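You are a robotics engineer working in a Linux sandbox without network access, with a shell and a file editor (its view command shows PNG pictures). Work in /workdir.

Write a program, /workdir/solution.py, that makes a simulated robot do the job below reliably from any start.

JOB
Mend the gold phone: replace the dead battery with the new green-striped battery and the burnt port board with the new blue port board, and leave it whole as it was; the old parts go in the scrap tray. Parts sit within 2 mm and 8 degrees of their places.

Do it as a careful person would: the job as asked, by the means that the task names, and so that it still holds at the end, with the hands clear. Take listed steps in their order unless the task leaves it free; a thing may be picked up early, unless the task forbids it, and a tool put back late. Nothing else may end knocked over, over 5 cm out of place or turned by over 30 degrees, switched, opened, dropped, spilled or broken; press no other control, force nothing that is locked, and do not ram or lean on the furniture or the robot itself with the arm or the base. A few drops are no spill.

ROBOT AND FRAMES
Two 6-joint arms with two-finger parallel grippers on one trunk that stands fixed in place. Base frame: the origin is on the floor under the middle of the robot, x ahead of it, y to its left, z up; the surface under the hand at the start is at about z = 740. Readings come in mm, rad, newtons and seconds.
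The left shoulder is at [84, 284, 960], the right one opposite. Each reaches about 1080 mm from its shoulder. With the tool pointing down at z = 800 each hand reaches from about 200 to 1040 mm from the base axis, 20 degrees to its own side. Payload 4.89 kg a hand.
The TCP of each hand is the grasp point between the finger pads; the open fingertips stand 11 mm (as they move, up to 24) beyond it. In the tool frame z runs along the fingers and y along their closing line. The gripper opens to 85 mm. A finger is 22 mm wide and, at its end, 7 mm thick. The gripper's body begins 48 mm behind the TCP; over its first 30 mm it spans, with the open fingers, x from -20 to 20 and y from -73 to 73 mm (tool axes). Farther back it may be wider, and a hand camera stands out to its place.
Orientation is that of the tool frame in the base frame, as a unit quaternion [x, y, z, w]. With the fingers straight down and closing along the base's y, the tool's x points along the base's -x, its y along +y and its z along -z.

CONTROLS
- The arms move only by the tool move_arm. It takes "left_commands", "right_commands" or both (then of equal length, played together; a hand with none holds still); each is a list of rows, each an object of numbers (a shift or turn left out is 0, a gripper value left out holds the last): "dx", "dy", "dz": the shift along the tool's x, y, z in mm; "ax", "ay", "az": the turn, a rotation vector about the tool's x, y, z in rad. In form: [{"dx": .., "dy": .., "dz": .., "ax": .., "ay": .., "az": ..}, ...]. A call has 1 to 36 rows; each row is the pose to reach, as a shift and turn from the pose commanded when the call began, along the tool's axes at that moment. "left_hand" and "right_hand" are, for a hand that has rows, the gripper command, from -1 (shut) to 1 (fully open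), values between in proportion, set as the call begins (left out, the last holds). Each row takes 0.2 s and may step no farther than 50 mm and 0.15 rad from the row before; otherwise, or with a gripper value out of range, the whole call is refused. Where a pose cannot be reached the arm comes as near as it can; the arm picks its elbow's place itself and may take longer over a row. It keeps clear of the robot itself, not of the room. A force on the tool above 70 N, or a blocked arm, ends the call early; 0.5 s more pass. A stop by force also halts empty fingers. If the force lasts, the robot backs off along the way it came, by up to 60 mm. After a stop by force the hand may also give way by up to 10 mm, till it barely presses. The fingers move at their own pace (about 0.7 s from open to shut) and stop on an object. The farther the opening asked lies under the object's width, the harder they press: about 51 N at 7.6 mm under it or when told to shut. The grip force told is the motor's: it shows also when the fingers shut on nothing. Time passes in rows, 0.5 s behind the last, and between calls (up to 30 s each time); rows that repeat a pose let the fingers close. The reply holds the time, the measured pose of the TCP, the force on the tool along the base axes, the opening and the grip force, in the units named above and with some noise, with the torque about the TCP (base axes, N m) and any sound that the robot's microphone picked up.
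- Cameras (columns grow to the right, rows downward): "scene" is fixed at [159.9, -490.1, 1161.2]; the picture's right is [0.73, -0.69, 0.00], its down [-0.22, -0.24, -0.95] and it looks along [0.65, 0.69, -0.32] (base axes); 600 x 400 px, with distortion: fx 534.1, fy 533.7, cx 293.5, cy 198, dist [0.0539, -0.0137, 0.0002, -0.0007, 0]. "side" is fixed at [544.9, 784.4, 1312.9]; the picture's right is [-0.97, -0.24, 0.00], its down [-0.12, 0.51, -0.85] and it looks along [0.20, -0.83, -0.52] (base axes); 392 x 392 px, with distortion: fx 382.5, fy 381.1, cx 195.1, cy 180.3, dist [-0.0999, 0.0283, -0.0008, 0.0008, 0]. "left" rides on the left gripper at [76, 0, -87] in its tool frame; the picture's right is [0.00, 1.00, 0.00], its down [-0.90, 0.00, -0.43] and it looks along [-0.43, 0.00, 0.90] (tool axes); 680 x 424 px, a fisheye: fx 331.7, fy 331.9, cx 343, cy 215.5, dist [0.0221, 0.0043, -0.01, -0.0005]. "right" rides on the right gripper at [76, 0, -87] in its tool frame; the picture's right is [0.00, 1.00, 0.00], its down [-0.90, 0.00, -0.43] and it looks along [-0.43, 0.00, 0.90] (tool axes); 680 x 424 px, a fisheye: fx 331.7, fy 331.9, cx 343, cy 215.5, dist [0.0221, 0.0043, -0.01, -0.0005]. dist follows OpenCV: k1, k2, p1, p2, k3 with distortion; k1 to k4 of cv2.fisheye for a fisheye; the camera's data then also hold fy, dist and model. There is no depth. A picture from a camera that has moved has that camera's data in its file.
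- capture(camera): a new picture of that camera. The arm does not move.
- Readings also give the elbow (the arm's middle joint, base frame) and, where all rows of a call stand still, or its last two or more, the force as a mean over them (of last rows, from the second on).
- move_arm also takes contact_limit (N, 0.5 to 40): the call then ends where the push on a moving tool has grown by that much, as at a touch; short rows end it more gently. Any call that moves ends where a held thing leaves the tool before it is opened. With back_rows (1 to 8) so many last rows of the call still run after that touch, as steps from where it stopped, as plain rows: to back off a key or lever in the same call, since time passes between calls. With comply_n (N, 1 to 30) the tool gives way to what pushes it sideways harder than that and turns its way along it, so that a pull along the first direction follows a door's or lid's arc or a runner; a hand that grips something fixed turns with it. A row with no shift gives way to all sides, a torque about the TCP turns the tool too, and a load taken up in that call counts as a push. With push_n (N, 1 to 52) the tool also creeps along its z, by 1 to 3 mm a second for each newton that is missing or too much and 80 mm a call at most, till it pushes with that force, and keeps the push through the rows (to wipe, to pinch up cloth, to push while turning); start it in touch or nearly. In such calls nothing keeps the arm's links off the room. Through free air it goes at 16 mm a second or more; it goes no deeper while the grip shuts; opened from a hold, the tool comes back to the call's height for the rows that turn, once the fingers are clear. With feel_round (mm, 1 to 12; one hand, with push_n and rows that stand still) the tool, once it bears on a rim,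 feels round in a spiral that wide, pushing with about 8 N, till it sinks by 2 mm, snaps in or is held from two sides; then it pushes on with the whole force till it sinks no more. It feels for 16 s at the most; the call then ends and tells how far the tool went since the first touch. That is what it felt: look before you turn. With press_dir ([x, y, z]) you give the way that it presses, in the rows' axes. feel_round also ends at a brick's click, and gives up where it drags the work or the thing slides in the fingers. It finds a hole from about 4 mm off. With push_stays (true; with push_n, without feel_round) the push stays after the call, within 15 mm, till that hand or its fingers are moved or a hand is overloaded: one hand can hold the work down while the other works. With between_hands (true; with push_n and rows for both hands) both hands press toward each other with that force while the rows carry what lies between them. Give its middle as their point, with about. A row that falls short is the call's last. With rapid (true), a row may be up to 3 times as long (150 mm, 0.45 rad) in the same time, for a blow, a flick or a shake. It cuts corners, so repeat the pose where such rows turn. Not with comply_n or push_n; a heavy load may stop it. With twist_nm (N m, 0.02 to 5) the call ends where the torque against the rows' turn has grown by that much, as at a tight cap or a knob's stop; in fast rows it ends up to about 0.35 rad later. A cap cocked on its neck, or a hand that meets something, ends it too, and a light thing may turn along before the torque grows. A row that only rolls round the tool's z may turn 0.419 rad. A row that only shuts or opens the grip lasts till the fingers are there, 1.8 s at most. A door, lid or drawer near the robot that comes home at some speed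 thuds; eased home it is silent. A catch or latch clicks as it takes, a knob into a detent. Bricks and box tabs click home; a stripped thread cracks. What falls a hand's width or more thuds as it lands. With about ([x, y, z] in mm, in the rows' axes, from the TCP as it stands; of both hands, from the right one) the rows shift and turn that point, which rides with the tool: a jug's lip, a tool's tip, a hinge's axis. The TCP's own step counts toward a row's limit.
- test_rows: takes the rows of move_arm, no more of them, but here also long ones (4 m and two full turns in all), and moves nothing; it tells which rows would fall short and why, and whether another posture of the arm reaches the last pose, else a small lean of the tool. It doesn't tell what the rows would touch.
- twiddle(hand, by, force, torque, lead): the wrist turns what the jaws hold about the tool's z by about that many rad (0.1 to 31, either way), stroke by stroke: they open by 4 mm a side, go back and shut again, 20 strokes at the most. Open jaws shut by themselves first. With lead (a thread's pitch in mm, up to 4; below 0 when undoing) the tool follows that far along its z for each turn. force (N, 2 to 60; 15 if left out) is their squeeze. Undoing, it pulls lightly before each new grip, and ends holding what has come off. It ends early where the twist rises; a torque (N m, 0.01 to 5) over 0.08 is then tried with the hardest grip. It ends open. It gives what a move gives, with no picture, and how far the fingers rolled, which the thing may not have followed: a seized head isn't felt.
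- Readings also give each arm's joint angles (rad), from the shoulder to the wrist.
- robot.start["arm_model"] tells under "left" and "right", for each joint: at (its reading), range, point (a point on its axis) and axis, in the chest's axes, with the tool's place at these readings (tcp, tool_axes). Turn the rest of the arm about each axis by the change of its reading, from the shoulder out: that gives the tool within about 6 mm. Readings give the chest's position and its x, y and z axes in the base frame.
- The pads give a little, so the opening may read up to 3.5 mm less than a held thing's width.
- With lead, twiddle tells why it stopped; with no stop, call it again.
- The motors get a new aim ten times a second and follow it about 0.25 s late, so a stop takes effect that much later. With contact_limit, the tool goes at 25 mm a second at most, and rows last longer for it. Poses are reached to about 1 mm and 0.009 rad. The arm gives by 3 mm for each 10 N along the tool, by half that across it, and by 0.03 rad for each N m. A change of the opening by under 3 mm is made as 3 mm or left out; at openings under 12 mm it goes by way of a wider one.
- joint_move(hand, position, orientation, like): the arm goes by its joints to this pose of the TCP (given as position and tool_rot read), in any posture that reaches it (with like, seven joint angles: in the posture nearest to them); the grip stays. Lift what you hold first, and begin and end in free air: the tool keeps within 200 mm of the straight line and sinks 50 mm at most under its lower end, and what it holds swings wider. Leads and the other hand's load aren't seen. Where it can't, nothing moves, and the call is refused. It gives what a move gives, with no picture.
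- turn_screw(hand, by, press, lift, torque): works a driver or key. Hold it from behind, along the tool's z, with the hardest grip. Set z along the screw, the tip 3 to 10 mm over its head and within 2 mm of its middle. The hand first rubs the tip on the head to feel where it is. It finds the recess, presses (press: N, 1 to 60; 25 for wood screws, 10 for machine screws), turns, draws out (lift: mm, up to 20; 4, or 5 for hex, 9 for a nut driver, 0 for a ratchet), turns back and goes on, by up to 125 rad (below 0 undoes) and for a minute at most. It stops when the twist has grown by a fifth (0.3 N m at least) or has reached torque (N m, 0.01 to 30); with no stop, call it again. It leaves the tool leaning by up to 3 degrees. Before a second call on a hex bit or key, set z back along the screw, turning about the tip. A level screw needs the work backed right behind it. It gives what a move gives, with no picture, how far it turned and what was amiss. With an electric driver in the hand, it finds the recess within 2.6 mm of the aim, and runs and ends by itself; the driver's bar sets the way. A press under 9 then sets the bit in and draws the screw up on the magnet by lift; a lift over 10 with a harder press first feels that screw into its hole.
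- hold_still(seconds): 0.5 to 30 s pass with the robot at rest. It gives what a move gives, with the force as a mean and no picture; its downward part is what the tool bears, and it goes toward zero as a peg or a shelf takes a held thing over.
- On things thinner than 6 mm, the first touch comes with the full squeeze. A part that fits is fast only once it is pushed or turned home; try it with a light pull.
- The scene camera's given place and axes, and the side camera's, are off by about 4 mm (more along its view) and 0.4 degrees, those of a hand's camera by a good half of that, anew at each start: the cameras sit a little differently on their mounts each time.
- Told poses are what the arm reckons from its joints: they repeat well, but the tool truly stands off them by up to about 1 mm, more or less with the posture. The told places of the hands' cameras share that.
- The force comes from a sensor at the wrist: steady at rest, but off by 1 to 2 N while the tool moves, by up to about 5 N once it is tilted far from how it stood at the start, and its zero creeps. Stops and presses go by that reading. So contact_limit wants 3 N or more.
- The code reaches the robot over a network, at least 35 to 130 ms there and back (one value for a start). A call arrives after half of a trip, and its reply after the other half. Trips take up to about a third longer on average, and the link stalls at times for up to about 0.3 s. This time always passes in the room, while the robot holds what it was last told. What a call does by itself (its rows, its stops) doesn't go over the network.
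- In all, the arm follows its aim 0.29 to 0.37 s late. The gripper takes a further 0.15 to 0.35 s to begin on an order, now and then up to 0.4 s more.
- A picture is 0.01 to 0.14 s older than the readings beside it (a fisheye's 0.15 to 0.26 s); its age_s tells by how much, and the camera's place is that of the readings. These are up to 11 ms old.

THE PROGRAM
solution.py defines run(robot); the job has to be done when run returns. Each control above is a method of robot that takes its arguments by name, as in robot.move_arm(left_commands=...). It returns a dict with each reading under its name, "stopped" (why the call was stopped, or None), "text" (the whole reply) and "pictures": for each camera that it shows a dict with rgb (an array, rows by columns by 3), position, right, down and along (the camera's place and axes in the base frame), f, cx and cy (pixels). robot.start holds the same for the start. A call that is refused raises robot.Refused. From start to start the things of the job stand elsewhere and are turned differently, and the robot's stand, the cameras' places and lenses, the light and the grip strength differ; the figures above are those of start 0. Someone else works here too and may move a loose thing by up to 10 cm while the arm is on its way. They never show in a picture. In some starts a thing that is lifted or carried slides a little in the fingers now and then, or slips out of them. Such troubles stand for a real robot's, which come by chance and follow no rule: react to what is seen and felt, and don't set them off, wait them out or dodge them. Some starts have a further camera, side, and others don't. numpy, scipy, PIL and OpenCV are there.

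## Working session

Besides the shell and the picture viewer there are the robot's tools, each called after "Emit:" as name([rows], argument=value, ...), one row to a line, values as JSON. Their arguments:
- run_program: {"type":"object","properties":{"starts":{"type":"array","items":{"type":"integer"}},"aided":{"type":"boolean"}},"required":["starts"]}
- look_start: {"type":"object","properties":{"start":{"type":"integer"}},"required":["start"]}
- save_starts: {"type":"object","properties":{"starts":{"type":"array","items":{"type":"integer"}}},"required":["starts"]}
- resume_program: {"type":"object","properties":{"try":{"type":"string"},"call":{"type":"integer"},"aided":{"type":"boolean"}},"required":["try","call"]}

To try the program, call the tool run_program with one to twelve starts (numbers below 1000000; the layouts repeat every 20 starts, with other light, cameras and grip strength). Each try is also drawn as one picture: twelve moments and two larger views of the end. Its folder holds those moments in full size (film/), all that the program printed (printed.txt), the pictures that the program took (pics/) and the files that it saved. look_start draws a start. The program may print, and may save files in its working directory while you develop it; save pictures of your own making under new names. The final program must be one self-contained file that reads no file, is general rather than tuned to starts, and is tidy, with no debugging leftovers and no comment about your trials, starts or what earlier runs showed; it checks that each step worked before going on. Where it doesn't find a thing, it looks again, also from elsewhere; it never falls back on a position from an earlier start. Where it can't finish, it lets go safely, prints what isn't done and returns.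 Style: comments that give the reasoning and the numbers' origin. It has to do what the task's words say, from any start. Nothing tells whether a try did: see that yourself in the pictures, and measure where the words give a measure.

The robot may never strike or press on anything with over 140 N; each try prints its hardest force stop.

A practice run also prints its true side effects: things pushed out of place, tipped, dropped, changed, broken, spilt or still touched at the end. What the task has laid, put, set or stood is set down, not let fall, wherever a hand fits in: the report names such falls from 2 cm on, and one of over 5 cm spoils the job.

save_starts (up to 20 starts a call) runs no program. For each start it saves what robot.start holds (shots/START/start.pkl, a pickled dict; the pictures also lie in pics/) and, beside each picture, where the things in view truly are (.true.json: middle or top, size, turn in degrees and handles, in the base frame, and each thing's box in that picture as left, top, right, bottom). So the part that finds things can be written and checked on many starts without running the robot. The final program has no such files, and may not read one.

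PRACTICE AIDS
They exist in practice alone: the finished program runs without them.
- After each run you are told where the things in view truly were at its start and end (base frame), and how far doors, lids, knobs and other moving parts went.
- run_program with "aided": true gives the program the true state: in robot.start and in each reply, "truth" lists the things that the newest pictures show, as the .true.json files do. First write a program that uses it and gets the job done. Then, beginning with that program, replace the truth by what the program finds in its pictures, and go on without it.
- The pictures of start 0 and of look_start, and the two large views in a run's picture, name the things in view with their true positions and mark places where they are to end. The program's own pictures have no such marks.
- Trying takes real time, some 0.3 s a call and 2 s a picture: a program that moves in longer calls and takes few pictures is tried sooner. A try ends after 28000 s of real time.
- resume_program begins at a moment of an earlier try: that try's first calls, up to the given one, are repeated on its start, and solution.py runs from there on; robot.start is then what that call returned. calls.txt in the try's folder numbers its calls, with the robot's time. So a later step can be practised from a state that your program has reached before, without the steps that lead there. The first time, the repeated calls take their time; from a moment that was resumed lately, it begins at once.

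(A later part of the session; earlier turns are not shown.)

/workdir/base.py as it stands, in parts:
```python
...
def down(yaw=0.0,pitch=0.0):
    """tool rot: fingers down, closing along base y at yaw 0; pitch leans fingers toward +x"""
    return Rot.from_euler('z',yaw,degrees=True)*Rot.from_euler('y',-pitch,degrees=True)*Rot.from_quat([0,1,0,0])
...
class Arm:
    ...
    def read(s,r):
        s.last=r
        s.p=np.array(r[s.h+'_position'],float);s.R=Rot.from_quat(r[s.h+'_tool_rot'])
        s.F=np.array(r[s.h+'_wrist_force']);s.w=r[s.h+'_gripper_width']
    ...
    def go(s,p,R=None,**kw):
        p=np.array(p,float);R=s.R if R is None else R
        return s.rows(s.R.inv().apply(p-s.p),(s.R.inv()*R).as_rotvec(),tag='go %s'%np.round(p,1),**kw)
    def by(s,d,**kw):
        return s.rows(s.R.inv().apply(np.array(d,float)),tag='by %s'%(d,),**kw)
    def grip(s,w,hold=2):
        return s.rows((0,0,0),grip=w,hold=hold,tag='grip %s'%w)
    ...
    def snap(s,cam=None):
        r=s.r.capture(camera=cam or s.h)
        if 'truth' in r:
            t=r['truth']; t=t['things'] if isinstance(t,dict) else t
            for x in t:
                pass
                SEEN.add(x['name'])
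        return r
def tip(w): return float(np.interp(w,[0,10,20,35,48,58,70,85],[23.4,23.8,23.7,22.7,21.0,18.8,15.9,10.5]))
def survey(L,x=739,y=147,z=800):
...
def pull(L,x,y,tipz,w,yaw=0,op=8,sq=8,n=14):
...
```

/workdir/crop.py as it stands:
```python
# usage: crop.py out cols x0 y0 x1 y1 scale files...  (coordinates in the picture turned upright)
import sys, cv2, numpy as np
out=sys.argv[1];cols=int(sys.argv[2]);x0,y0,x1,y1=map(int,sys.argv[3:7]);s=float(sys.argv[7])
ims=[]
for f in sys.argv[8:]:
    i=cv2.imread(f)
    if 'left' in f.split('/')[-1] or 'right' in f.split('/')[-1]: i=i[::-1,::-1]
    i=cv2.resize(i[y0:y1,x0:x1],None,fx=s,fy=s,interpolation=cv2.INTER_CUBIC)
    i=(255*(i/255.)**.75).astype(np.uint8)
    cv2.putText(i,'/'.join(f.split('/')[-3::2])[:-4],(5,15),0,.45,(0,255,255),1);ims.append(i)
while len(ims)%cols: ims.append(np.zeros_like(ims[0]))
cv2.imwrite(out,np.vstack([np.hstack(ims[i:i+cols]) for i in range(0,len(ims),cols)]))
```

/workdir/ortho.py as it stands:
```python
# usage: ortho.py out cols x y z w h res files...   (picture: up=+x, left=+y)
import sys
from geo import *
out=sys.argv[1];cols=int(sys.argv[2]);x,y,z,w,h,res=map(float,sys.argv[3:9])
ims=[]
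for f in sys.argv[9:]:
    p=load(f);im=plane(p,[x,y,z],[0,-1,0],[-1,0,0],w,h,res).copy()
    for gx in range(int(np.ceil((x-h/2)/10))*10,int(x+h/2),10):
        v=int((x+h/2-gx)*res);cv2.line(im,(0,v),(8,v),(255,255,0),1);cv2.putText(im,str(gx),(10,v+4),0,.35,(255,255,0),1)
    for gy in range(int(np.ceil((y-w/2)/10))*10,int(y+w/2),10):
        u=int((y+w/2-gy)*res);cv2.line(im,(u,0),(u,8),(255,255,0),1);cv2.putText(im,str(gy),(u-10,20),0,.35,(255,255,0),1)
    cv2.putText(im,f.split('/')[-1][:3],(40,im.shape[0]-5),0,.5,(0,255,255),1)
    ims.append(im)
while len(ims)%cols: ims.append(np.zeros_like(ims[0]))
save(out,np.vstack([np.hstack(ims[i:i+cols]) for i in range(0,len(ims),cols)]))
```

View /workdir/tmp/m2.png

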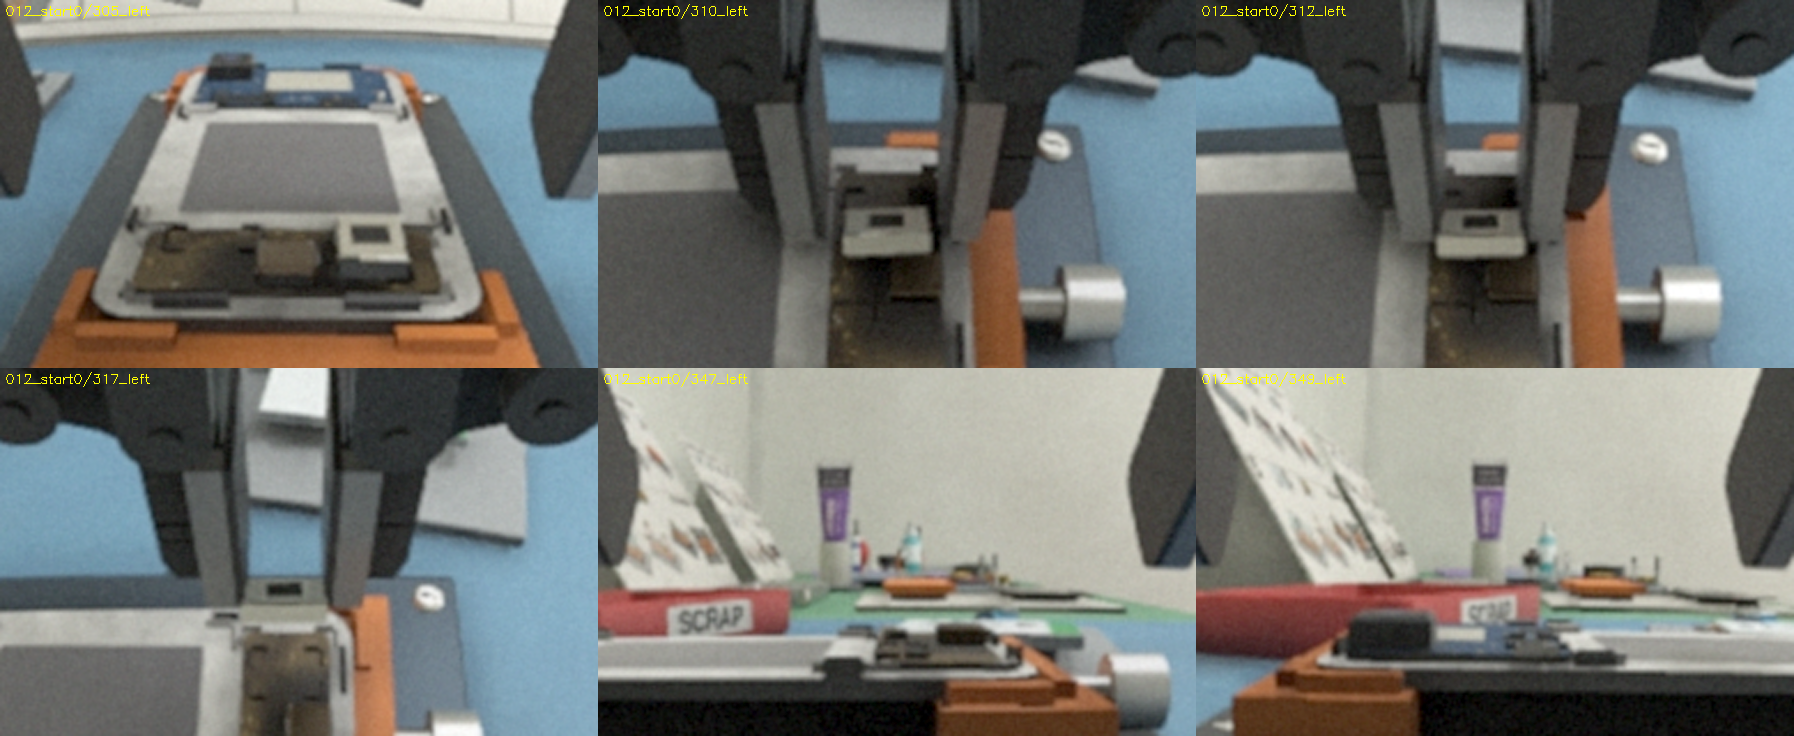

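View /workdir/tmp/m.png

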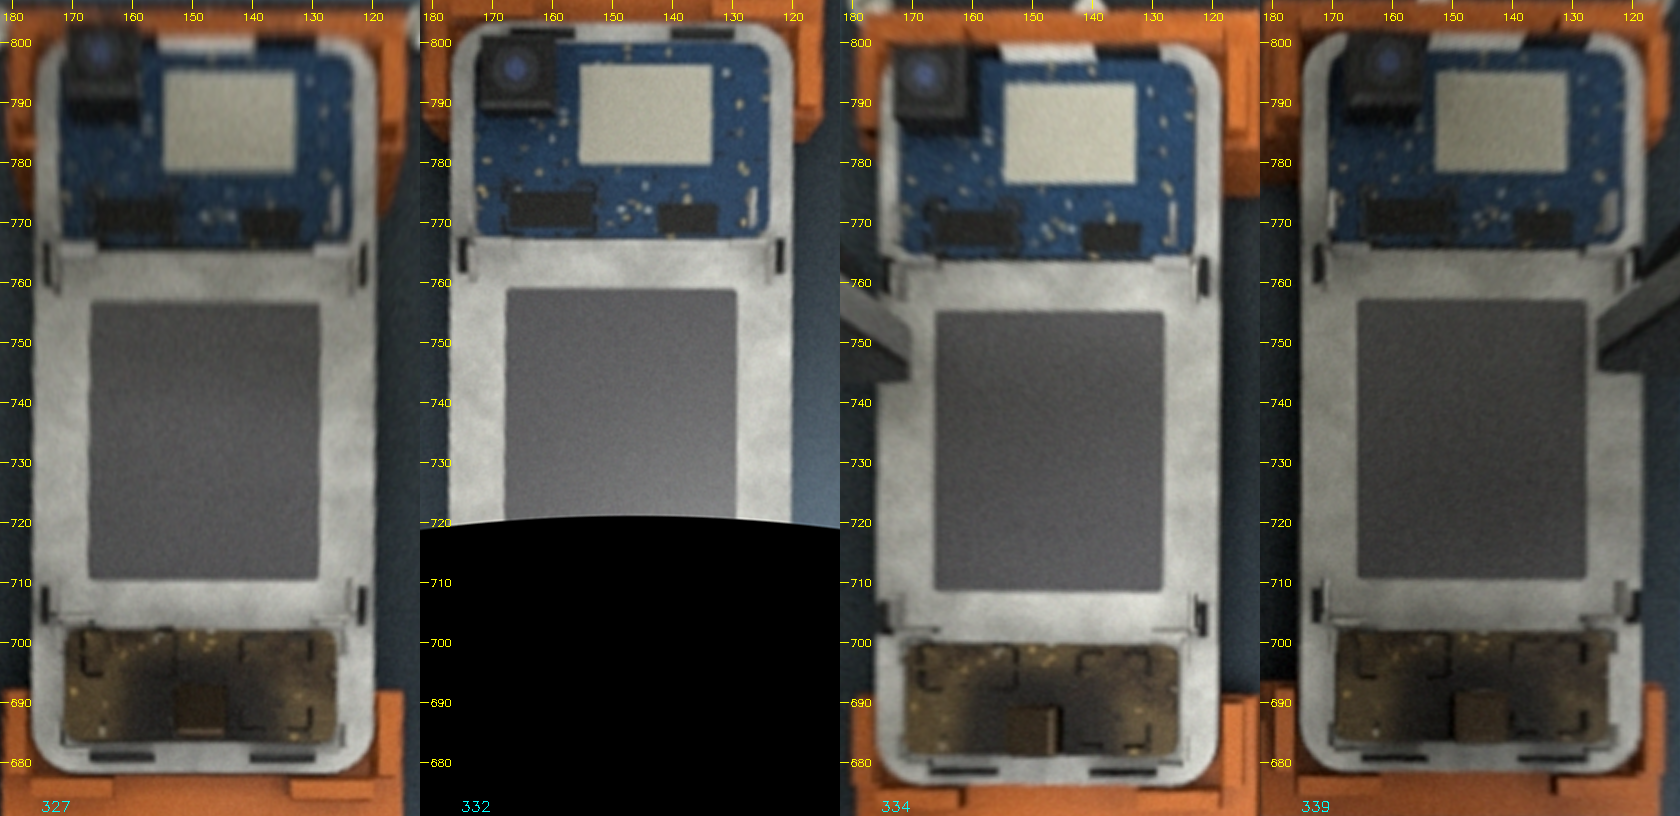

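```bash
cd /workdir; cat > main.py <<'E'
def run(robot):
    L=Arm(robot,'left')
    L.go([700,147,820],down(0,0))
    pull(L,686,147,765.6,9,op=6)
    L.go([790,-50,820],down(-22,0))
    L.go([790,-50,774],down(-22,0))
    L.by([0,0,-10],step=1,contact_limit=3)
    L.grip(16,hold=3);L.by([0,0,50]);L.snap()
    survey(L)
    L.go([690,147,800],down(0,0),hold=1)
    # positioning study
    c=np.zeros(3);p0=L.p.copy()
    def mv(d,hold=0,step=40):
        nonlocal c
        d=np.array(d,float);n=int(max(1,np.ceil(np.linalg.norm(d)/step)))
        rows=[dict(dx=-d[0]*(i+1)/n,dy=d[1]*(i+1)/n,dz=-d[2]*(i+1)/n) for i in range(n)];rows+=[rows[-1]]*hold
        r=robot.move_arm(left_commands=rows);L.read(r);c=c+d
        print('P',np.round(d,2),'cmd',np.round(c,2),'err',np.round(L.p-p0-c,2),r['left_tool_rot'])
    for k in range(3): mv([0,0,0])
    for ax in range(3):
        for s in [.3]*5+[-.3]*6:
            d=[0,0,0];d[ax]=s;mv(d)
    for k in range(4): mv([0,0,-3],step=1);mv([0,0,3])
    for k in range(3): mv([5,0,0],hold=3);mv([-5,0,0],hold=3)
    for k in range(3):
        r=robot.hold_still(seconds=2);print(r['left_position'])
E
cat base.py main.py > solution.py; tail -1 runs/012_start0/calls.txt
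```

```text
304 405.0 s move_arm
```

Emit:
resume_program(try="012_start0", call=304, aided=true)

```text
start 0: the program ran to its end; ended at 510 s after 90 calls; force stops 0; side effects: none; picture: runs/013_start0/film.png
truly, at the start (base frame, mm): green-striped battery middle [670.0, 27.0, 755.0], turned -100.0 degrees; blue port board middle [650.0, -64.0, 755.0], turned -100.0 degrees; phone mid frame middle [739.0, 147.0, 765.0], turned -90.0 degrees; gold back shell middle [739.0, 147.0, 767.0], turned -90.0 degrees; scrap top [825.0, -62.0, 744.0], turned -112.0 degrees; rubber press pad middle [677.0, -382.0, 757.0], turned -90.0 degrees; ribbed rest middle [759.0, 347.0, 745.0], turned -90.0 degrees; new display middle [572.0, -382.0, 753.0], turned 180.0 degrees; display rest middle [622.0, -382.0, 746.0], turned -90.0 degrees; spares rest middle [658.0, -19.0, 746.0], turned -100.0 degrees; yellow sim card middle [681.0, 575.0, 753.0], turned -90.0 degrees; coin motor middle [754.0, 567.0, 755.0], turned -90.0 degrees; scrap tray middle [825.0, -62.0, 752.0], turned -112.0 degrees; white torch module middle [754.0, 619.0, 755.0], turned -90.0 degrees; steel board shield middle [831.0, 575.0, 755.0], turned -90.0 degrees; ringer speaker middle [681.0, 647.0, 755.0], turned -90.0 degrees
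truly, at the end (base frame, mm): green-striped battery middle [670.0, 27.0, 755.0], turned -100.0 degrees; blue port board middle [650.0, -64.0, 755.0], turned -100.0 degrees; steel buzzer motor middle [560.0, 232.0, 742.0], turned -90.0 degrees; phone mid frame middle [739.0, 147.0, 765.0], turned -90.0 degrees; orange ribbon bridge middle [560.0, 296.0, 744.0], turned -90.0 degrees; steel retainer middle [593.0, 300.0, 742.0], turned -91.0 degrees; black board guard middle [819.0, 330.0, 753.0], turned -90.0 degrees; loudspeaker unit middle [680.0, 330.0, 753.0], turned -90.0 degrees; gold back shell middle [759.0, 420.0, 754.0], turned -90.0 degrees; dead battery middle [828.0, -76.0, 746.0], turned -119.0 degrees; burnt port board middle [792.0, -55.0, 749.0], turned -119.0 degrees; scrap top [826.0, -62.0, 744.0], turned -112.0 degrees; spares rest middle [658.0, -19.0, 746.0], turned -100.0 degrees; ribbed rest middle [759.0, 347.0, 745.0], turned -90.0 degrees; scrap tray middle [826.0, -62.0, 752.0], turned -112.0 degrees; new display middle [572.0, -382.0, 753.0], turned 180.0 degrees
[0.002, 1.0, 0.0, 0.0]
P [ 0.  -0.3  0. ] cmd [-0.3  0.6  0. ] err [-0.3  0.1  0.2] [0.002, 1.0, 0.0, -0.001]
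P [ 0.  -0.3  0. ] cmd [-0.3  0.3  0. ] err [-0.3  0.4  0.2] [0.002, 1.0, 0.0, -0.001]
P [ 0.  -0.3  0. ] cmd [-0.3 -0.   0. ] err [ 0.2 -0.1  0. ] [0.002, 1.0, 0.001, -0.001]
P [ 0.  -0.3  0. ] cmd [-0.3 -0.3  0. ] err [0.3 0.2 0.1] [0.002, 1.0, 0.0, -0.001]
P [0.  0.  0.3] cmd [-0.3 -0.3  0.3] err [ 0.3  0.2 -0.2] [0.002, 1.0, 0.0, -0.001]
P [0.  0.  0.3] cmd [-0.3 -0.3  0.6] err [ 0.3  0.2 -0.5] [0.002, 1.0, 0.0, -0.001]
P [0.  0.  0.3] cmd [-0.3 -0.3  0.9] err [-0.2 -0.3  0.1] [0.002, 1.0, 0.0, -0.001]
P [0.  0.  0.3] cmd [-0.3 -0.3  1.2] err [-0.1 -0.2 -0.3] [0.002, 1.0, 0.0, -0.001]
P [0.  0.  0.3] cmd [-0.3 -0.3  1.5] err [-0.1 -0.2 -0.6] [0.002, 1.0, 0.0, -0.001]
P [ 0.   0.  -0.3] cmd [-0.3 -0.3  1.2] err [-0.1 -0.2 -0.3] [0.002, 1.0, 0.0, -0.001]
P [ 0.   0.  -0.3] cmd [-0.3 -0.3  0.9] err [-0.1 -0.2 -0. ] [0.002, 1.0, 0.0, -0.001]
P [ 0.   0.  -0.3] cmd [-0.3 -0.3  0.6] err [-0.1 -0.2  0.3] [0.002, 1.0, 0.0, -0.001]
P [ 0.   0.  -0.3] cmd [-0.3 -0.3  0.3] err [-0.1  0.  -0.4] [0.002, 1.0, 0.0, -0.001]
P [ 0.   0.  -0.3] cmd [-0.3 -0.3 -0. ] err [-0.1  0.   0.2] [0.002, 1.0, 0.0, -0.001]
P [ 0.   0.  -0.3] cmd [-0.3 -0.3 -0.3] err [-0.1 -0.1  0.5] [0.002, 1.0, 0.0, -0.001]
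P [ 0.  0. -3.] cmd [-0.3 -0.3 -3.3] err [-0.3  0.   0.3] [0.002, 1.0, 0.0, -0.001]
P [0. 0. 3.] cmd [-0.3 -0.3 -0.3] err [0.  0.1 0.1] [0.002, 1.0, 0.0, 0.0]
P [ 0.  0. -3.] cmd [-0.3 -0.3 -3.3] err [0.  0.1 0.3] [0.002, 1.0, 0.0, -0.001]
P [0. 0. 3.] cmd [-0.3 -0.3 -0.3] err [0.1 0.  0.3] [0.002, 1.0, 0.0, 0.0]
P [ 0.  0. -3.] cmd [-0.3 -0.3 -3.3] err [0.  0.2 0. ] [0.002, 1.0, 0.0, -0.001]
P [0. 0. 3.] cmd [-0.3 -0.3 -0.3] err [ 0.1 -0.1  0.3] [0.002, 1.0, 0.0, 0.0]
P [ 0.  0. -3.] cmd [-0.3 -0.3 -3.3] err [0.1 0.1 0. ] [0.002, 1.0, 0.0, -0.001]
P [0. 0. 3.] cmd [-0.3 -0.3 -0.3] err [0.1 0.1 0.1] [0.002, 1.0, 0.0, 0.0]
P [5. 0. 0.] cmd [ 4.7 -0.3 -0.3] err [-0.5  0.2  0. ] [0.002, 1.0, 0.0, -0.001]
P [-5.  0.  0.] cmd [-0.3 -0.3 -0.3] err [-0.6  0.1  0. ] [0.002, 1.0, 0.0, -0.001]
P [5. 0. 0.] cmd [ 4.7 -0.3 -0.3] err [0.3 0.  0.1] [0.002, 1.0, 0.0, -0.001]
P [-5.  0.  0.] cmd [-0.3 -0.3 -0.3] err [-0.3  0.1 -0.3] [0.002, 1.0, 0.0, -0.001]
P [5. 0. 0.] cmd [ 4.7 -0.3 -0.3] err [-0.2  0.3 -0.4] [0.002, 1.0, 0.0, -0.001]
P [-5.  0.  0.] cmd [-0.3 -0.3 -0.3] err [ 0.4  0.3 -0.4] [0.002, 1.0, 0.0, -0.001]
[690.0, 147.0, 799.3]
[690.0, 147.0, 799.3]
[690.0, 147.1, 799.3]
```

```bash
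cd /workdir; head -20 runs/013_start0/printed.txt | cut -c1-125; grep "^P" runs/013_start0/printed.txt | head -22; P=runs/013_start0/pics; F=($(ls $P/*_left.png)); echo ${#F[@]}; python3 crop.py tmp/m2.png 3 210 70 470 230 2.3 ${F[0]} ${F[1]} ${F[2]} ; python3 ortho.py tmp/m.png 4 705 147 763.3 70 70 6 ${F[-7]} ${F[-6]} ${F[-4]} ${F[-2]}; python3 -c "
import cv2,numpy as np
a=cv2.imread('tmp/m2.png');b=cv2.imread('tmp/m.png');w=min(a.shape[1],b.shape[1]);cv2.imwrite('tmp/m.png',np.vstack([a[:,:w],b[:,:w]]))"
```

```text
l go [700. 147. 820.] -> [699.8, 146.9, 819.8] F [-0.7, 0.2, -0.1] T [-0.04, -0.11, 0.01] w 85.2 0.1 stop False t 405.9
l go [686. 147. 810.] -> [685.7, 147.0, 810.2] F [0.1, -0.3, 0.2] T [0.04, 0.0, 0.03] w 14.4 0.0 stop False t 407.9
l go [686.  147.  793.4] -> [686.1, 146.8, 793.2] F [-0.4, -0.4, 0.6] T [0.06, -0.07, 0.02] w 14.4 0.0 stop False t 409.1
l go [686.  147.  789.4] -> [686.0, 147.0, 789.5] F [-1.0, -0.3, 1.3] T [0.03, -0.06, 0.03] w 14.4 0.2 stop False t 410.2
l go [686.  147.  789.4] -> [686.2, 147.0, 789.5] F [-0.7, -0.1, 0.5] T [0.0, -0.1, 0.03] w 14.4 0.1 stop False t 411.4
l grip 1 -> [686.2, 147.0, 789.6] F [-0.7, 0.0, 1.0] T [0.0, -0.09, 0.03] w 8.8 51.2 stop False t 413.6
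l by [0, 0, 1.5] -> [686.0, 146.9, 791.2] F [-0.7, -0.2, 0.5] T [0.02, -0.11, 0.02] w 8.8 51.1 stop False t 414.7
l by [0, 0, 1.5] -> [686.3, 147.0, 792.3] F [-0.5, -0.2, 0.5] T [0.02, -0.09, 0.02] w 8.8 50.5 stop False t 415.6
l by [0, 0, 1.5] -> [686.4, 147.0, 794.6] F [-0.8, 0.1, -0.1] T [-0.03, -0.11, 0.0] w 8.8 50.7 stop False t 416.6
l by [0, 0, 30] -> [686.4, 147.0, 824.3] F [-0.8, -0.1, -0.3] T [-0.01, -0.13, 0.0] w 8.8 50.8 stop False t 417.5
l go [790. -50. 820.] -> [790.3, -50.5, 817.9] F [-0.3, 0.0, 0.1] T [-0.02, -0.06, 0.02] w 8.8 50.0 stop False t 419.7
l go [790. -50. 774.] -> [790.1, -49.4, 774.4] F [-1.3, -0.3, 1.9] T [0.01, -0.04, 0.02] w 0.0 41.0 stop False t 420.8
l by [0, 0, -10] -> [790.2, -49.4, 774.4] F [-1.7, 0.2, 3.1] T [0.02, -0.07, 0.02] w 0.0 41.3 stop True t 421.4
   >> stopped in row 1 (left hand): the held thing left the tool; the commanded pose is now the measured one
l grip 16 -> [790.2, -49.5, 774.7] F [-0.6, -0.2, 1.2] T [-0.01, -0.11, 0.0] w 16.1 0.0 stop False t 423.3
l by [0, 0, 50] -> [790.1, -49.3, 824.3] F [-0.5, 0.1, -0.5] T [-0.02, -0.09, 0.0] w 16.1 0.0 stop False t 424.5
l go [739. 147. 820.] -> [739.3, 147.1, 820.6] F [-0.4, 0.0, 0.4] T [-0.01, -0.08, 0.01] w 85.2 0.2 stop False t 426.5
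l go [729. 147. 790.] -> [728.9, 147.3, 789.2] F [-0.5, -0.1, 0.6] T [0.0, -0.09, 0.02] w 85.2 0.0 stop False t 427.7
l go [774. 147. 790.] -> [773.5, 146.9, 790.2] F [-1.2, 0.2, 0.2] T [-0.04, -0.18, 0.01] w 85.2 0.1 stop False t 429.1
l go [819. 147. 790.] -> [819.3, 147.6, 789.8] F [-0.7, 0.0, 0.1] T [-0.02, -0.11, 0.01] w 85.2 0.0 stop False t 430.6
P [0. 0. 0.] cmd [0. 0. 0.] err [ 0.1  0.  -0.1] [0.002, 1.0, 0.0, -0.001]
P [0. 0. 0.] cmd [0. 0. 0.] err [0.1 0.  0. ] [0.002, 1.0, 0.0, -0.001]
P [0. 0. 0.] cmd [0. 0. 0.] err [0.1 0.  0. ] [0.002, 1.0, 0.0, -0.001]
P [0.3 0.  0. ] cmd [0.3 0.  0. ] err [-0.2  0.   0. ] [0.002, 1.0, 0.0, -0.001]
P [0.3 0.  0. ] cmd [0.6 0.  0. ] err [-0.5  0.  -0.1] [0.002, 1.0, 0.0, -0.001]
P [0.3 0.  0. ] cmd [0.9 0.  0. ] err [-0.8  0.   0. ] [0.002, 1.0, 0.0, -0.001]
P [0.3 0.  0. ] cmd [1.2 0.  0. ] err [ 0.   0.1 -0.1] [0.002, 1.0, 0.0, -0.001]
P [0.3 0.  0. ] cmd [1.5 0.  0. ] err [-0.3  0.   0. ] [0.002, 1.0, 0.0, -0.001]
P [-0.3  0.   0. ] cmd [1.2 0.  0. ] err [-0.1  0.   0. ] [0.002, 1.0, 0.0, -0.001]
P [-0.3  0.   0. ] cmd [0.9 0.  0. ] err [0.2 0.  0. ] [0.002, 1.0, 0.0, -0.001]
P [-0.3  0.   0. ] cmd [0.6 0.  0. ] err [0.5 0.  0. ] [0.002, 1.0, 0.0, -0.001]
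P [-0.3  0.   0. ] cmd [0.3 0.  0. ] err [-0.4 -0.1  0.2] [0.002, 1.0, 0.0, 0.0]
P [-0.3  0.   0. ] cmd [-0.  0.  0.] err [0. 0. 0.] [0.002, 1.0, 0.0, -0.001]
P [-0.3  0.   0. ] cmd [-0.3  0.   0. ] err [0.3 0.  0.1] [0.002, 1.0, 0.0, -0.001]
P [0.  0.3 0. ] cmd [-0.3  0.3  0. ] err [ 0.3 -0.3  0.1] [0.002, 1.0, 0.0, -0.001]
P [0.  0.3 0. ] cmd [-0.3  0.6  0. ] err [-0.3  0.1  0.2] [0.002, 1.0, 0.0, 0.0]
P [0.  0.3 0. ] cmd [-0.3  0.9  0. ] err [-0.4 -0.2  0.1] [0.002, 1.0, 0.0, -0.001]
P [0.  0.3 0. ] cmd [-0.3  1.2  0. ] err [-0.4 -0.5  0.1] [0.002, 1.0, 0.0, -0.001]
P [0.  0.3 0. ] cmd [-0.3  1.5  0. ] err [0.1 0.2 0.2] [0.002, 1.0, 0.0, -0.001]
P [ 0.  -0.3  0. ] cmd [-0.3  1.2  0. ] err [0.2 0.4 0.2] [0.002, 1.0, 0.0, -0.001]
P [ 0.  -0.3  0. ] cmd [-0.3  0.9  0. ] err [-0.3 -0.2  0.2] [0.002, 1.0, 0.0, 0.0]
P [ 0.  -0.3  0. ] cmd [-0.3  0.6  0. ] err [-0.3  0.1  0.2] [0.002, 1.0, 0.0, -0.001]
11
```

View /workdir/tmp/m.png

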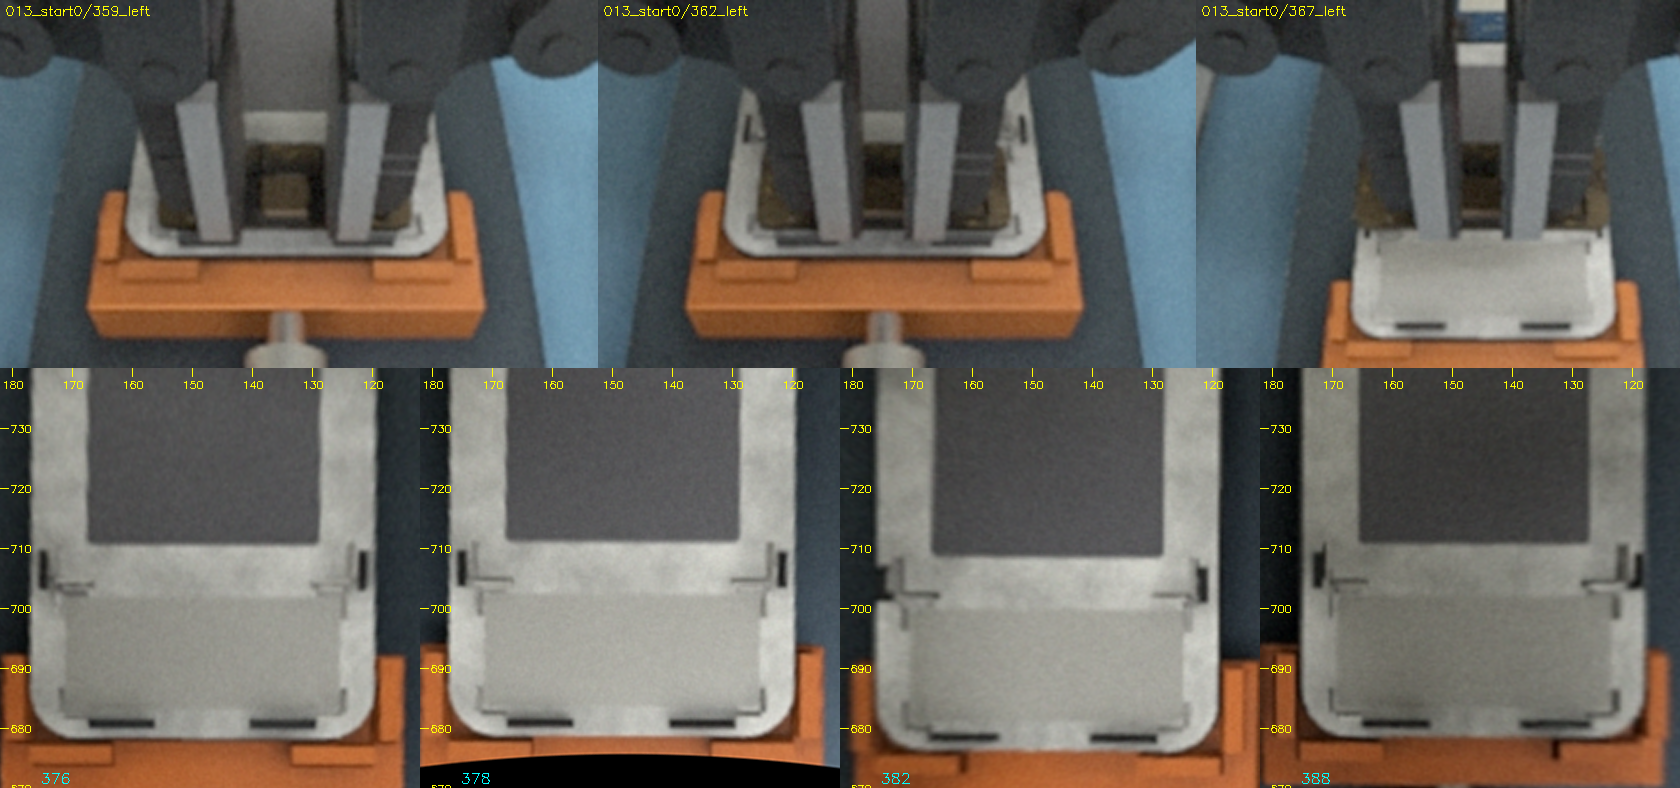

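```bash
cd /workdir; cat >> base.py <<'E'
import io, contextlib
def quiet(f,*a,**k):
    with contextlib.redirect_stdout(io.StringIO()): return f(*a,**k)
def heard(r): return [l[7:] for l in r['text'].split('\n') if l.startswith('heard')]
def tol(L,name,x,y,tipz,w,yaw=0,op=8,sq=8,clip=True,offs=None):
    quiet(L.go,[L.p[0],L.p[1],815]);quiet(L.go,[x,y,815],down(yaw,0),grip=w+op,hold=2)
    quiet(L.go,[x,y,tipz+tip(w)+4],down(yaw,0),hold=1)
    quiet(L.go,[x,y,tipz+tip(w)],down(yaw,0),hold=1)
    r=quiet(L.grip,max(0,w-sq),hold=4)
    p0=L.p.copy();R0=L.R;print(name,'gripped',p0,L.w,heard(r),L.F)
    def up():
        fm=0
        for i in range(16):
            r=quiet(L.by,[0,0,1.5]);fm=min(fm,L.F[2])
            if L.p[2]>p0[2]+3: break
        return fm
    print(' pull',up())
    for o in offs or [(0,0),(.6,0),(1.2,0),(1.8,0),(-.6,0),(-1.2,0),(-1.8,0),(0,.6),(0,1.2),(0,-.6),(0,-1.2),(0,0)]:
        quiet(L.go,p0+[o[0],o[1],6],R0);quiet(L.go,p0+[o[0],o[1],3],R0,step=1);pa=L.p-p0
        r=quiet(L.by,[0,0,-5],step=.5,contact_limit=3)
        print('  ',o,'above',np.round(pa,1),'at',np.round(L.p-p0,1),'F',L.F,L.w,heard(r))
        last=o
        if o is not None and 'snap' in heard(r): print('   pull',up())
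    if clip:
        for i in range(12):
            r=quiet(L.by,[0,0,-1]);print('   press',np.round(L.p-p0,1),L.F,heard(r))
            if heard(r) or L.F[2]>35: break
        print(' pull',up())
    quiet(L.go,[x,y,815])
E
cat > main.py <<'E'
def run(robot):
    L=Arm(robot,'left')
    tol(L,'speaker',690,147,766,46)
    quiet(park,L,600,400,741+tip(46),46)
    tol(L,'guard',784,147,766,48)
    quiet(park,L,540,400,741+tip(48),48)
    tol(L,'retainer',777.7,148,765.7,45)
    quiet(park,L,600,300,741+tip(45),45)
    tol(L,'ribbon',733,164,765.6,81,yaw=-90,op=4,sq=5)
    quiet(park,L,560,220,741+tip(81),81,yaw=-90,op=4)
    tol(L,'battery',735,147,764.7,48,clip=False)
    quiet(park,L,520,300,741+tip(48),48)
    tol(L,'motor',690.5,130.5,765.4,14,yaw=-90,op=5,clip=False)
    quiet(park,L,560,170,741+tip(14),14,yaw=-90,op=6)
    tol(L,'board',686,147,765.6,9,op=6,clip=False)
E
cat base.py main.py > solution.py
```

```text
(no output)
```

Emit:
resume_program(try="006_start0", call=91)

```text
start 0: the program ran to its end; ended at 720 s after 415 calls; force stops 0; side effects: none; picture: runs/014_start0/film.png
truly, at the start (base frame, mm): green-striped battery middle [670.0, 27.0, 755.0], turned -100.0 degrees; blue port board middle [650.0, -64.0, 755.0], turned -100.0 degrees; phone mid frame middle [739.0, 147.0, 765.0], turned -90.0 degrees; gold back shell middle [739.0, 147.0, 767.0], turned -90.0 degrees; scrap top [825.0, -62.0, 744.0], turned -112.0 degrees; rubber press pad middle [677.0, -382.0, 757.0], turned -90.0 degrees; ribbed rest middle [759.0, 347.0, 745.0], turned -90.0 degrees; new display middle [572.0, -382.0, 753.0], turned 180.0 degrees; display rest middle [622.0, -382.0, 746.0], turned -90.0 degrees; spares rest middle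 [658.0, -19.0, 746.0], turned -100.0 degrees; yellow sim card middle [681.0, 575.0, 753.0], turned -90.0 degrees; coin motor middle [754.0, 567.0, 755.0], turned -90.0 degrees; scrap tray middle [825.0, -62.0, 752.0], turned -112.0 degrees; white torch module middle [754.0, 619.0, 755.0], turned -90.0 degrees; steel board shield middle [831.0, 575.0, 755.0], turned -90.0 degrees; ringer speaker middle [681.0, 647.0, 755.0], turned -90.0 degrees
truly, at the end (base frame, mm): green-striped battery middle [670.0, 27.0, 755.0], turned -100.0 degrees; blue port board middle [650.0, -64.0, 755.0], turned -100.0 degrees; steel buzzer motor middle [561.0, 174.0, 742.0], turned -90.0 degrees; phone mid frame middle [739.0, 147.0, 765.0], turned -90.0 degrees; orange ribbon bridge middle [520.0, 309.0, 743.0], turned -92.0 degrees; steel retainer middle [593.0, 300.0, 742.0], turned -90.0 degrees; black board guard middle [539.0, 400.0, 743.0], turned -89.0 degrees; loudspeaker unit middle [601.0, 400.0, 743.0], turned -89.0 degrees; gold back shell middle [759.0, 420.0, 754.0], turned -90.0 degrees; dead battery middle [522.0, 301.0, 742.0], turned -90.0 degrees; burnt port board middle [690.0, 147.0, 766.0], turned -90.0 degrees; scrap top [825.0, -62.0, 744.0], turned -112.0 degrees; spares rest middle [658.0, -19.0, 746.0], turned -100.0 degrees; ribbed rest middle [759.0, 347.0, 745.0], turned -90.0 degrees; scrap tray middle [825.0, -62.0, 752.0], turned -112.0 degrees; new display middle [572.0, -382.0, 753.0], turned 180.0 degrees
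ove [-0.9 -0.7  2.7] at [-0.5 -0.6  0.5] F [0.8 0.6 1.2] 48.0 []
   (0, 0.6) above [0.2 0.4 2.9] at [ 0.  -0.1  0.6] F [-0.1  0.   0.6] 48.0 []
   (0, 1.2) above [0.2 1.4 2.7] at [0.  1.  1.7] F [-0.7 -0.3  0.9] 48.0 []
   (0, -0.6) above [-0.3 -0.4  3. ] at [-0.3 -0.4  0.3] F [0.1 0.2 0.7] 47.5 []
   (0, -1.2) above [ 0.2 -0.9  3.7] at [ 0.3 -0.8  0.5] F [-0.5  0.7  0.6] 47.5 []
   (0, 0) above [-0.6  0.1  3.3] at [-0.5 -0.1  0.3] F [-0.4  0.5  0.8] 47.5 []
motor gripped [691.2 130.2 789.3] 13.9 [] [0.  0.2 0.6]
 pull -0.6
   (0, 0) above [ 0.  -0.1  3.1] at [-0.1  0.  -0.2] F [-0.4  0.4  0.5] 13.9 []
   (0.6, 0) above [0.9 0.6 3. ] at [0.8 0.5 0.2] F [-0.3 -0.2  0.8] 13.9 []
   (1.2, 0) above [ 1.3 -0.4  3.2] at [ 1.1 -0.3  0.2] F [-0.4  0.6  0.7] 13.9 []
   (1.8, 0) above [1.9 0.4 3.4] at [1.7 0.5 0.1] F [-0.6  0.1  0.3] 13.9 []
   (-0.6, 0) above [-0.3 -0.5  2.4] at [-0.2 -0.4  0.1] F [-0.4  0.6  0.8] 13.9 []
   (-1.2, 0) above [-1.6 -0.4  3.3] at [-1.4 -0.2  0.1] F [-0.3  0.1  1.1] 13.9 []
   (-1.8, 0) above [-1.9  0.4  3.1] at [-2.   0.5 -0.1] F [-0.9  0.3  1.2] 13.9 []
   (0, 0.6) above [0.  0.2 3.3] at [0.1 0.6 0.3] F [-0.9  0.   1. ] 13.9 []
   (0, 1.2) above [-0.1  1.1  2.8] at [-0.1  1.1  2.4] F [-0.5  0.3  0.5] 13.9 []
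   (0, -0.6) above [ 0.3 -0.3  2.5] at [ 0.3 -0.5  0.1] F [-0.2  0.4  0.6] 13.9 []
   (0, -1.2) above [ 0.5 -1.4  2.9] at [ 0.3 -1.4  0.7] F [-0.4  0.2  0.6] 13.9 []
   (0, 0) above [-0.2  0.5  3.2] at [-0.2  0.4  0.1] F [-0.3  0.1  1. ] 13.9 []
board gripped [686.  146.7 791.3] 0.0 [] [-1.1  0.8  2.8]
 pull -0.1
   (0, 0) above [0.6 0.6 2.9] at [0.5 0.6 0.2] F [-0.5  0.2  0.8] 0.0 []
   (0.6, 0) above [0.7 0.6 2.7] at [1.4 0.1 0.2] F [-0.2  0.4  0.5] 0.0 []
   (1.2, 0) above [ 1.4 -0.2  3. ] at [1.5 0.  0.2] F [-0.3  0.1  1.1] 0.0 []
   (1.8, 0) above [1.4 0.1 2.8] at [1.5 0.  0.2] F [-0.3  0.4  1.2] 0.0 []
   (-0.6, 0) above [-1.5  0.   2.9] at [-1.  -0.3  0.1] F [-0.4  0.3  0.8] 0.0 []
   (-1.2, 0) above [-1.6  0.7  2.9] at [-1.9  0.6  0.3] F [-0.5  0.6  1.1] 0.0 []
   (-1.8, 0) above [-1.7 -0.5  2.8] at [-1.9 -0.4  0. ] F [-0.3  0.2  1.2] 0.0 []
   (0, 0.6) above [0.4 0.3 2.6] at [0.5 0.2 0.2] F [-0.3  0.7  1.2] 0.0 []
   (0, 1.2) above [0.2 1.1 3. ] at [0.  1.3 0.1] F [-0.6  0.   1.2] 0.0 []
   (0, -0.6) above [-0.8 -0.6  2.9] at [-0.7 -0.6  0.1] F [-0.6  0.4  1. ] 0.0 []
   (0, -1.2) above [ 0.3 -1.1  2.8] at [ 0.2 -1.   0.1] F [-0.5 -0.2  1.2] 0.0 []
   (0, 0) above [0.  0.1 2.7] at [0.2 0.1 0.1] F [-0.7  0.1  1.2] 0.0 []
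```

```bash
cd /workdir; sed -n '1,/^motor/p' runs/014_start0/printed.txt | sed 's/  */ /g; s/above \[[^]]*\]//' | cut -c1-100
```

```text
speaker gripped [689.7 146.5 787.7] 46.0 [] [-1.3 -2.6 0.2]
 pull -6.4
 (0, 0)  at [ 0.1 -0.2 1.2] F [-0.2 0.1 0.3] 46.0 []
 (0.6, 0)  at [0.8 0. 3.3] F [ 0.3 -0.4 -0.1] 46.0 []
 (1.2, 0)  at [0.4 0.5 2.3] F [-2.8 -0.7 0.1] 46.0 []
 (1.8, 0)  at [0.7 0. 1.1] F [-1.2 -0.1 0.2] 46.0 []
 (-0.6, 0)  at [-0.1 0.5 1.1] F [ 0.1 -0.5 0.6] 46.0 []
 (-1.2, 0)  at [-0.2 -0.2 1.2] F [0.6 0.6 1.1] 46.0 []
 (-1.8, 0)  at [-0.8 -0.4 2.7] F [ 2.2 1.1 -0.3] 46.0 []
 (0, 0.6)  at [-0.1 0.4 1.2] F [-0.2 -0.5 0.6] 46.0 []
 (0, 1.2)  at [0. 0.8 1.1] F [-0.1 -0.3 0.9] 46.0 []
 (0, -0.6)  at [ 0.2 -0.3 1.1] F [-0.4 0.2 0.5] 46.0 []
 (0, -1.2)  at [-0.3 -0.3 1.2] F [ 0.5 -0.4 0.7] 46.0 []
 (0, 0)  at [0. 0. 1.2] F [ 0.4 -0.2 0.6] 46.0 []
 press [0.1 0. 1.1] [ 0.3 -0.3 2.2] []
 press [0.2 0. 1. ] [0. 0. 4.3] []
 press [0.3 0. 0.9] [-0.5 0.1 6.4] []
 press [0.4 0. 0.7] [-1.2 0.5 8.5] []
 press [ 0.1 0.2 -0.2] [-3.4 0.9 9.9] ['snap']
 pull -13.6
guard gripped [784.6 146.8 787.1] 48.0 [] [ 0.7 -0.5 0.1]
 pull -16.6
 (0, 0)  at [ 0.3 -0.3 1.4] F [-0.5 -0.5 1.3] 48.0 []
 (0.6, 0)  at [0.5 0. 1.4] F [-0.5 -0.2 0.4] 48.0 []
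 (1.2, 0)  at [ 0.8 -0.7 4.1] F [-0.2 -0.5 0.4] 48.0 []
 (1.8, 0)  at [ 1.6 -0.1 4.9] F [-0.4 -0.3 0.6] 48.0 []
 (-0.6, 0)  at [-0.1 0. 1.5] F [ 0. -1. 0.5] 48.0 []
 (-1.2, 0)  at [-0.3 -0.4 3. ] F [ 0.6 0. -0.5] 48.0 []
 (-1.8, 0)  at [-1.9 -0.2 5. ] F [0.3 0. 0.3] 48.0 []
 (0, 0.6)  at [0. 0.3 1.2] F [ 0.1 -0.4 0.9] 48.0 []
 (0, 1.2)  at [0. 0.3 1.3] F [ 0.5 -0.5 0.6] 48.0 []
 (0, -0.6)  at [ 0.6 -0.7 1.4] F [-0.2 0. 0.2] 48.0 []
 (0, -1.2)  at [ 0. -0.5 2.4] F [ 0.4 0.8 -0.2] 48.0 []
 (0, 0)  at [0. 0. 1.] F [-0.2 -0.1 0.5] 48.0 []
 press [ 0.1 -0.1 1. ] [-0.2 -0.1 2.4] []
 press [ 0.1 -0.1 1. ] [-0.6 0. 4.3] []
 press [ 0.3 -0.1 0.9] [-1. 0.3 6. ] []
 press [ 0.5 -0.2 0.9] [-1.3 0.4 8.1] []
 press [ 0.5 -0.2 0.9] [-0.5 -1. 9.8] []
 press [0.5 0. 0.8] [-2.7 0.4 12.2] []
 press [0.5 0. 0.8] [-1.7 -0.8 13.6] []
 press [0.5 0. 0.8] [-2. -0.6 15.7] []
 press [0.5 0. 0.8] [-2.7 -0.4 17.5] []
 press [0.5 0. 0.8] [-3.3 -0.4 19.6] []
 press [0.5 0. 0.7] [-4.1 0. 21.6] []
 press [0.5 0. 0.7] [-4.5 0.2 23.5] []
 pull -0.5
retainer gripped [778.1 148.3 787.3] 44.9 [] [ 1.5 2.2 -0.2]
 pull -2.3
 (0, 0)  at [-0.1 -0.3 1.2] F [-0.4 0. 1.2] 44.9 []
 (0.6, 0)  at [ 0.3 -0.1 1.1] F [-0.3 0. 1.6] 44.9 []
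 (1.2, 0)  at [0.4 0. 1. ] F [-0.3 -0.3 1.1] 44.9 []
 (1.8, 0)  at [2.1 0.1 1. ] F [-0.4 -0.6 1.2] 44.9 []
 (-0.6, 0)  at [-0.4 -0.2 1.3] F [-0.7 -0.1 1.6] 44.9 []
 (-1.2, 0)  at [-0.3 -0.1 1.2] F [-0.3 0.1 1.6] 44.9 []
 (-1.8, 0)  at [-2.2 0.2 1.3] F [-0.5 0. 1.1] 44.9 []
 (0, 0.6)  at [0. 0.1 1.3] F [-1. -0.1 1.4] 44.9 []
 (0, 1.2)  at [-0.3 0.4 1.3] F [-0.5 -0.3 0.9] 44.9 []
 (0, -0.6)  at [ 0.2 -0.2 1.4] F [-0.7 -0.1 1.5] 44.9 []
 (0, -1.2)  at [ 0. -0.5 1.4] F [-0.5 -0.2 1.4] 44.9 []
 (0, 0)  at [0.3 0.1 1.1] F [-0.4 -0.4 1.4] 44.9 []
 press [0.3 0.1 1. ] [-0.1 -0.5 2.6] []
 press [0.3 0. 0.9] [-0.2 -0.2 4.6] []
 press [ 0. -0.1 0.1] [-2.1 0. 5.2] ['snap']
 pull -10.8
ribbon gripped [732.7 164.2 778.6] 80.8 [] [-0.8 -0.1 3.1]
 pull -4.7
 (0, 0)  at [ 0.7 -0.6 3.1] F [-0.6 0.1 1.2] 76.8 []
 (0.6, 0)  at [ 0.8 -0.6 2.9] F [-0.3 -0.3 1.9] 76.8 []
 (1.2, 0)  at [ 1.2 -0.3 3. ] F [-0.7 0.1 1.1] 76.8 []
 (1.8, 0)  at [1.8 0.2 3.1] F [-0.4 0.3 1.7] 76.8 []
 (-0.6, 0)  at [-1.1 0.1 3. ] F [-0.6 -0.3 0.9] 76.8 []
 (-1.2, 0)  at [-0.5 -0.6 3.1] F [-0.8 -0.1 1. ] 76.8 []
 (-1.8, 0)  at [-1.7 0.1 2.9] F [-1. 0.1 1.7] 76.8 []
 (0, 0.6)  at [0. 0.2 3.1] F [-1. -0.1 1.6] 76.8 []
 (0, 1.2)  at [-0.2 1.3 3.3] F [-0.7 0.2 1.3] 76.8 []
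 (0, -0.6)  at [-0.3 0. 3. ] F [-0.3 0. 0.9] 76.8 []
 (0, -1.2)  at [ 0.3 -1.1 3. ] F [-0.3 0. 1.6] 76.8 []
 (0, 0)  at [0. 0. 3.3] F [-0.8 0.3 1.3] 76.8 []
 press [0. 0. 3.2] [-0.5 0.7 2.7] []
 press [0.1 0. 3. ] [-0.8 0.6 4.9] []
 press [ 0.1 -0.3 2.8] [-1.4 1. 6.7] []
 press [ 0.2 -0.7 3. ] [-0.3 -0.6 9.6] []
 press [ 0.1 -0.5 4. ] [-0.5 -0.7 12.9] []
 press [ 0.3 -0.5 3.8] [-0.9 -0.3 14.8] []
 press [ 0.2 -0.5 3.7] [-0.7 1.5 17. ] []
 press [ 0.2 -0.5 3.7] [-0.6 1.4 16.9] []
 press [ 0.2 -0.5 3.6] [-0.6 1.7 18.9] []
 press [ 0.4 -0.5 3.5] [-0.9 1.6 21. ] []
 press [ 0.9 -0.4 3. ] [-1.1 2.1 23.1] []
 press [ 1.1 -0.4 2.9] [-1.9 2.3 25.2] []
 pull 0
battery gripped [734.8 147.1 786.2] 48.0 [] [-0.2 -0.3 1.5]
 pull -4.6
 (0, 0)  at [-0.6 -0.3 -0.2] F [-0.1 0. 1.2] 48.0 []
 (0.6, 0)  at [ 0.4 -0.1 0.5] F [-0.6 0.8 0.7] 48.0 []
 (1.2, 0)  at [1.5 0.1 1.6] F [-0.8 -0.1 0.3] 48.0 []
 (1.8, 0)  at [1.8 0.2 2. ] F [-0.1 0.4 1.2] 48.0 []
 (-0.6, 0)  at [-0.5 0. 0.4] F [-0.1 -0.5 0.1] 48.0 []
 (-1.2, 0)  at [-0.3 0. 0. ] F [0.4 0. 0.5] 48.0 []
 (-1.8, 0)  at [-0.5 -0.6 0.5] F [0.8 0.6 1.2] 48.0 []
 (0, 0.6)  at [ 0. -0.1 0.6] F [-0.1 0. 0.6] 48.0 []
 (0, 1.2)  at [0. 1. 1.7] F [-0.7 -0.3 0.9] 48.0 []
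 (0, -0.6)  at [-0.3 -0.4 0.3] F [0.1 0.2 0.7] 47.5 []
 (0, -1.2)  at [ 0.3 -0.8 0.5] F [-0.5 0.7 0.6] 47.5 []
 (0, 0)  at [-0.5 -0.1 0.3] F [-0.4 0.5 0.8] 47.5 []
motor gripped [691.2 130.2 789.3] 13.9 [] [0. 0.2 0.6]
```

```bash
cd /workdir; cat >> base.py <<'E'
def probe(L,name,x,y,w,yaw=0,z0=771):
    quiet(L.go,[L.p[0],L.p[1],803]);quiet(L.go,[x,y,803],down(yaw,0),grip=w,hold=3)
    quiet(L.go,[x,y,z0+tip(w)],down(yaw,0),hold=1)
    quiet(L.by,[0,0,-10],step=.5,contact_limit=3)
    print('probe',name,np.round(L.p[:2],1),'tip z',round(L.p[2]-tip(L.w),2),'w',L.w,L.F)
E
cat > main.py <<'E'
def run(robot):
    L=Arm(robot,'left')
    probe(L,'frame',735,147,10)
    probe(L,'port top',680,147,3)
    probe(L,'astride y',686,147,13)
    probe(L,'astride y x680',680,147,13)
    probe(L,'astride x',684.5,147,13,-90)
    probe(L,'astride x 2',684.5,147,20,-90)
    probe(L,'clips',668,147,16)
    probe(L,'motor walls',690,128,3)
    probe(L,'ribbon walls',690,164,3)
    probe(L,'shield',785,142,3)
    probe(L,'main walls',770,163,3)
    probe(L,'battery walls',735,147,44)
    probe(L,'battery walls 2',752,147,44)
    probe(L,'ribbon grip',733,164,85,-90,772)
    probe(L,'ribbon grip 2',733,167,85,-90,772)
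    for sq,up in ((8,0),(8,0),(8,0.5),(2,0),(2,0),(2,.5),(4,0),(4,.5)):
        probe(L,'astride',684,147,14,0,768)
        if up: quiet(L.by,[0,0,up+.3])
        z=L.p[2];quiet(L.grip,9-sq,hold=4);print('  sq',sq,up,'dz',round(L.p[2]-z,1),L.w,L.F,L.last['left_gripper_force'])
        quiet(L.by,[0,0,6]);w=L.w;quiet(L.by,[0,0,-7],step=.5,contact_limit=3);print('   lifted w',w,'back dz',round(L.p[2]-z,1))
        quiet(L.grip,15)
E
cat base.py main.py > solution.py
```

```text
(no output)
```

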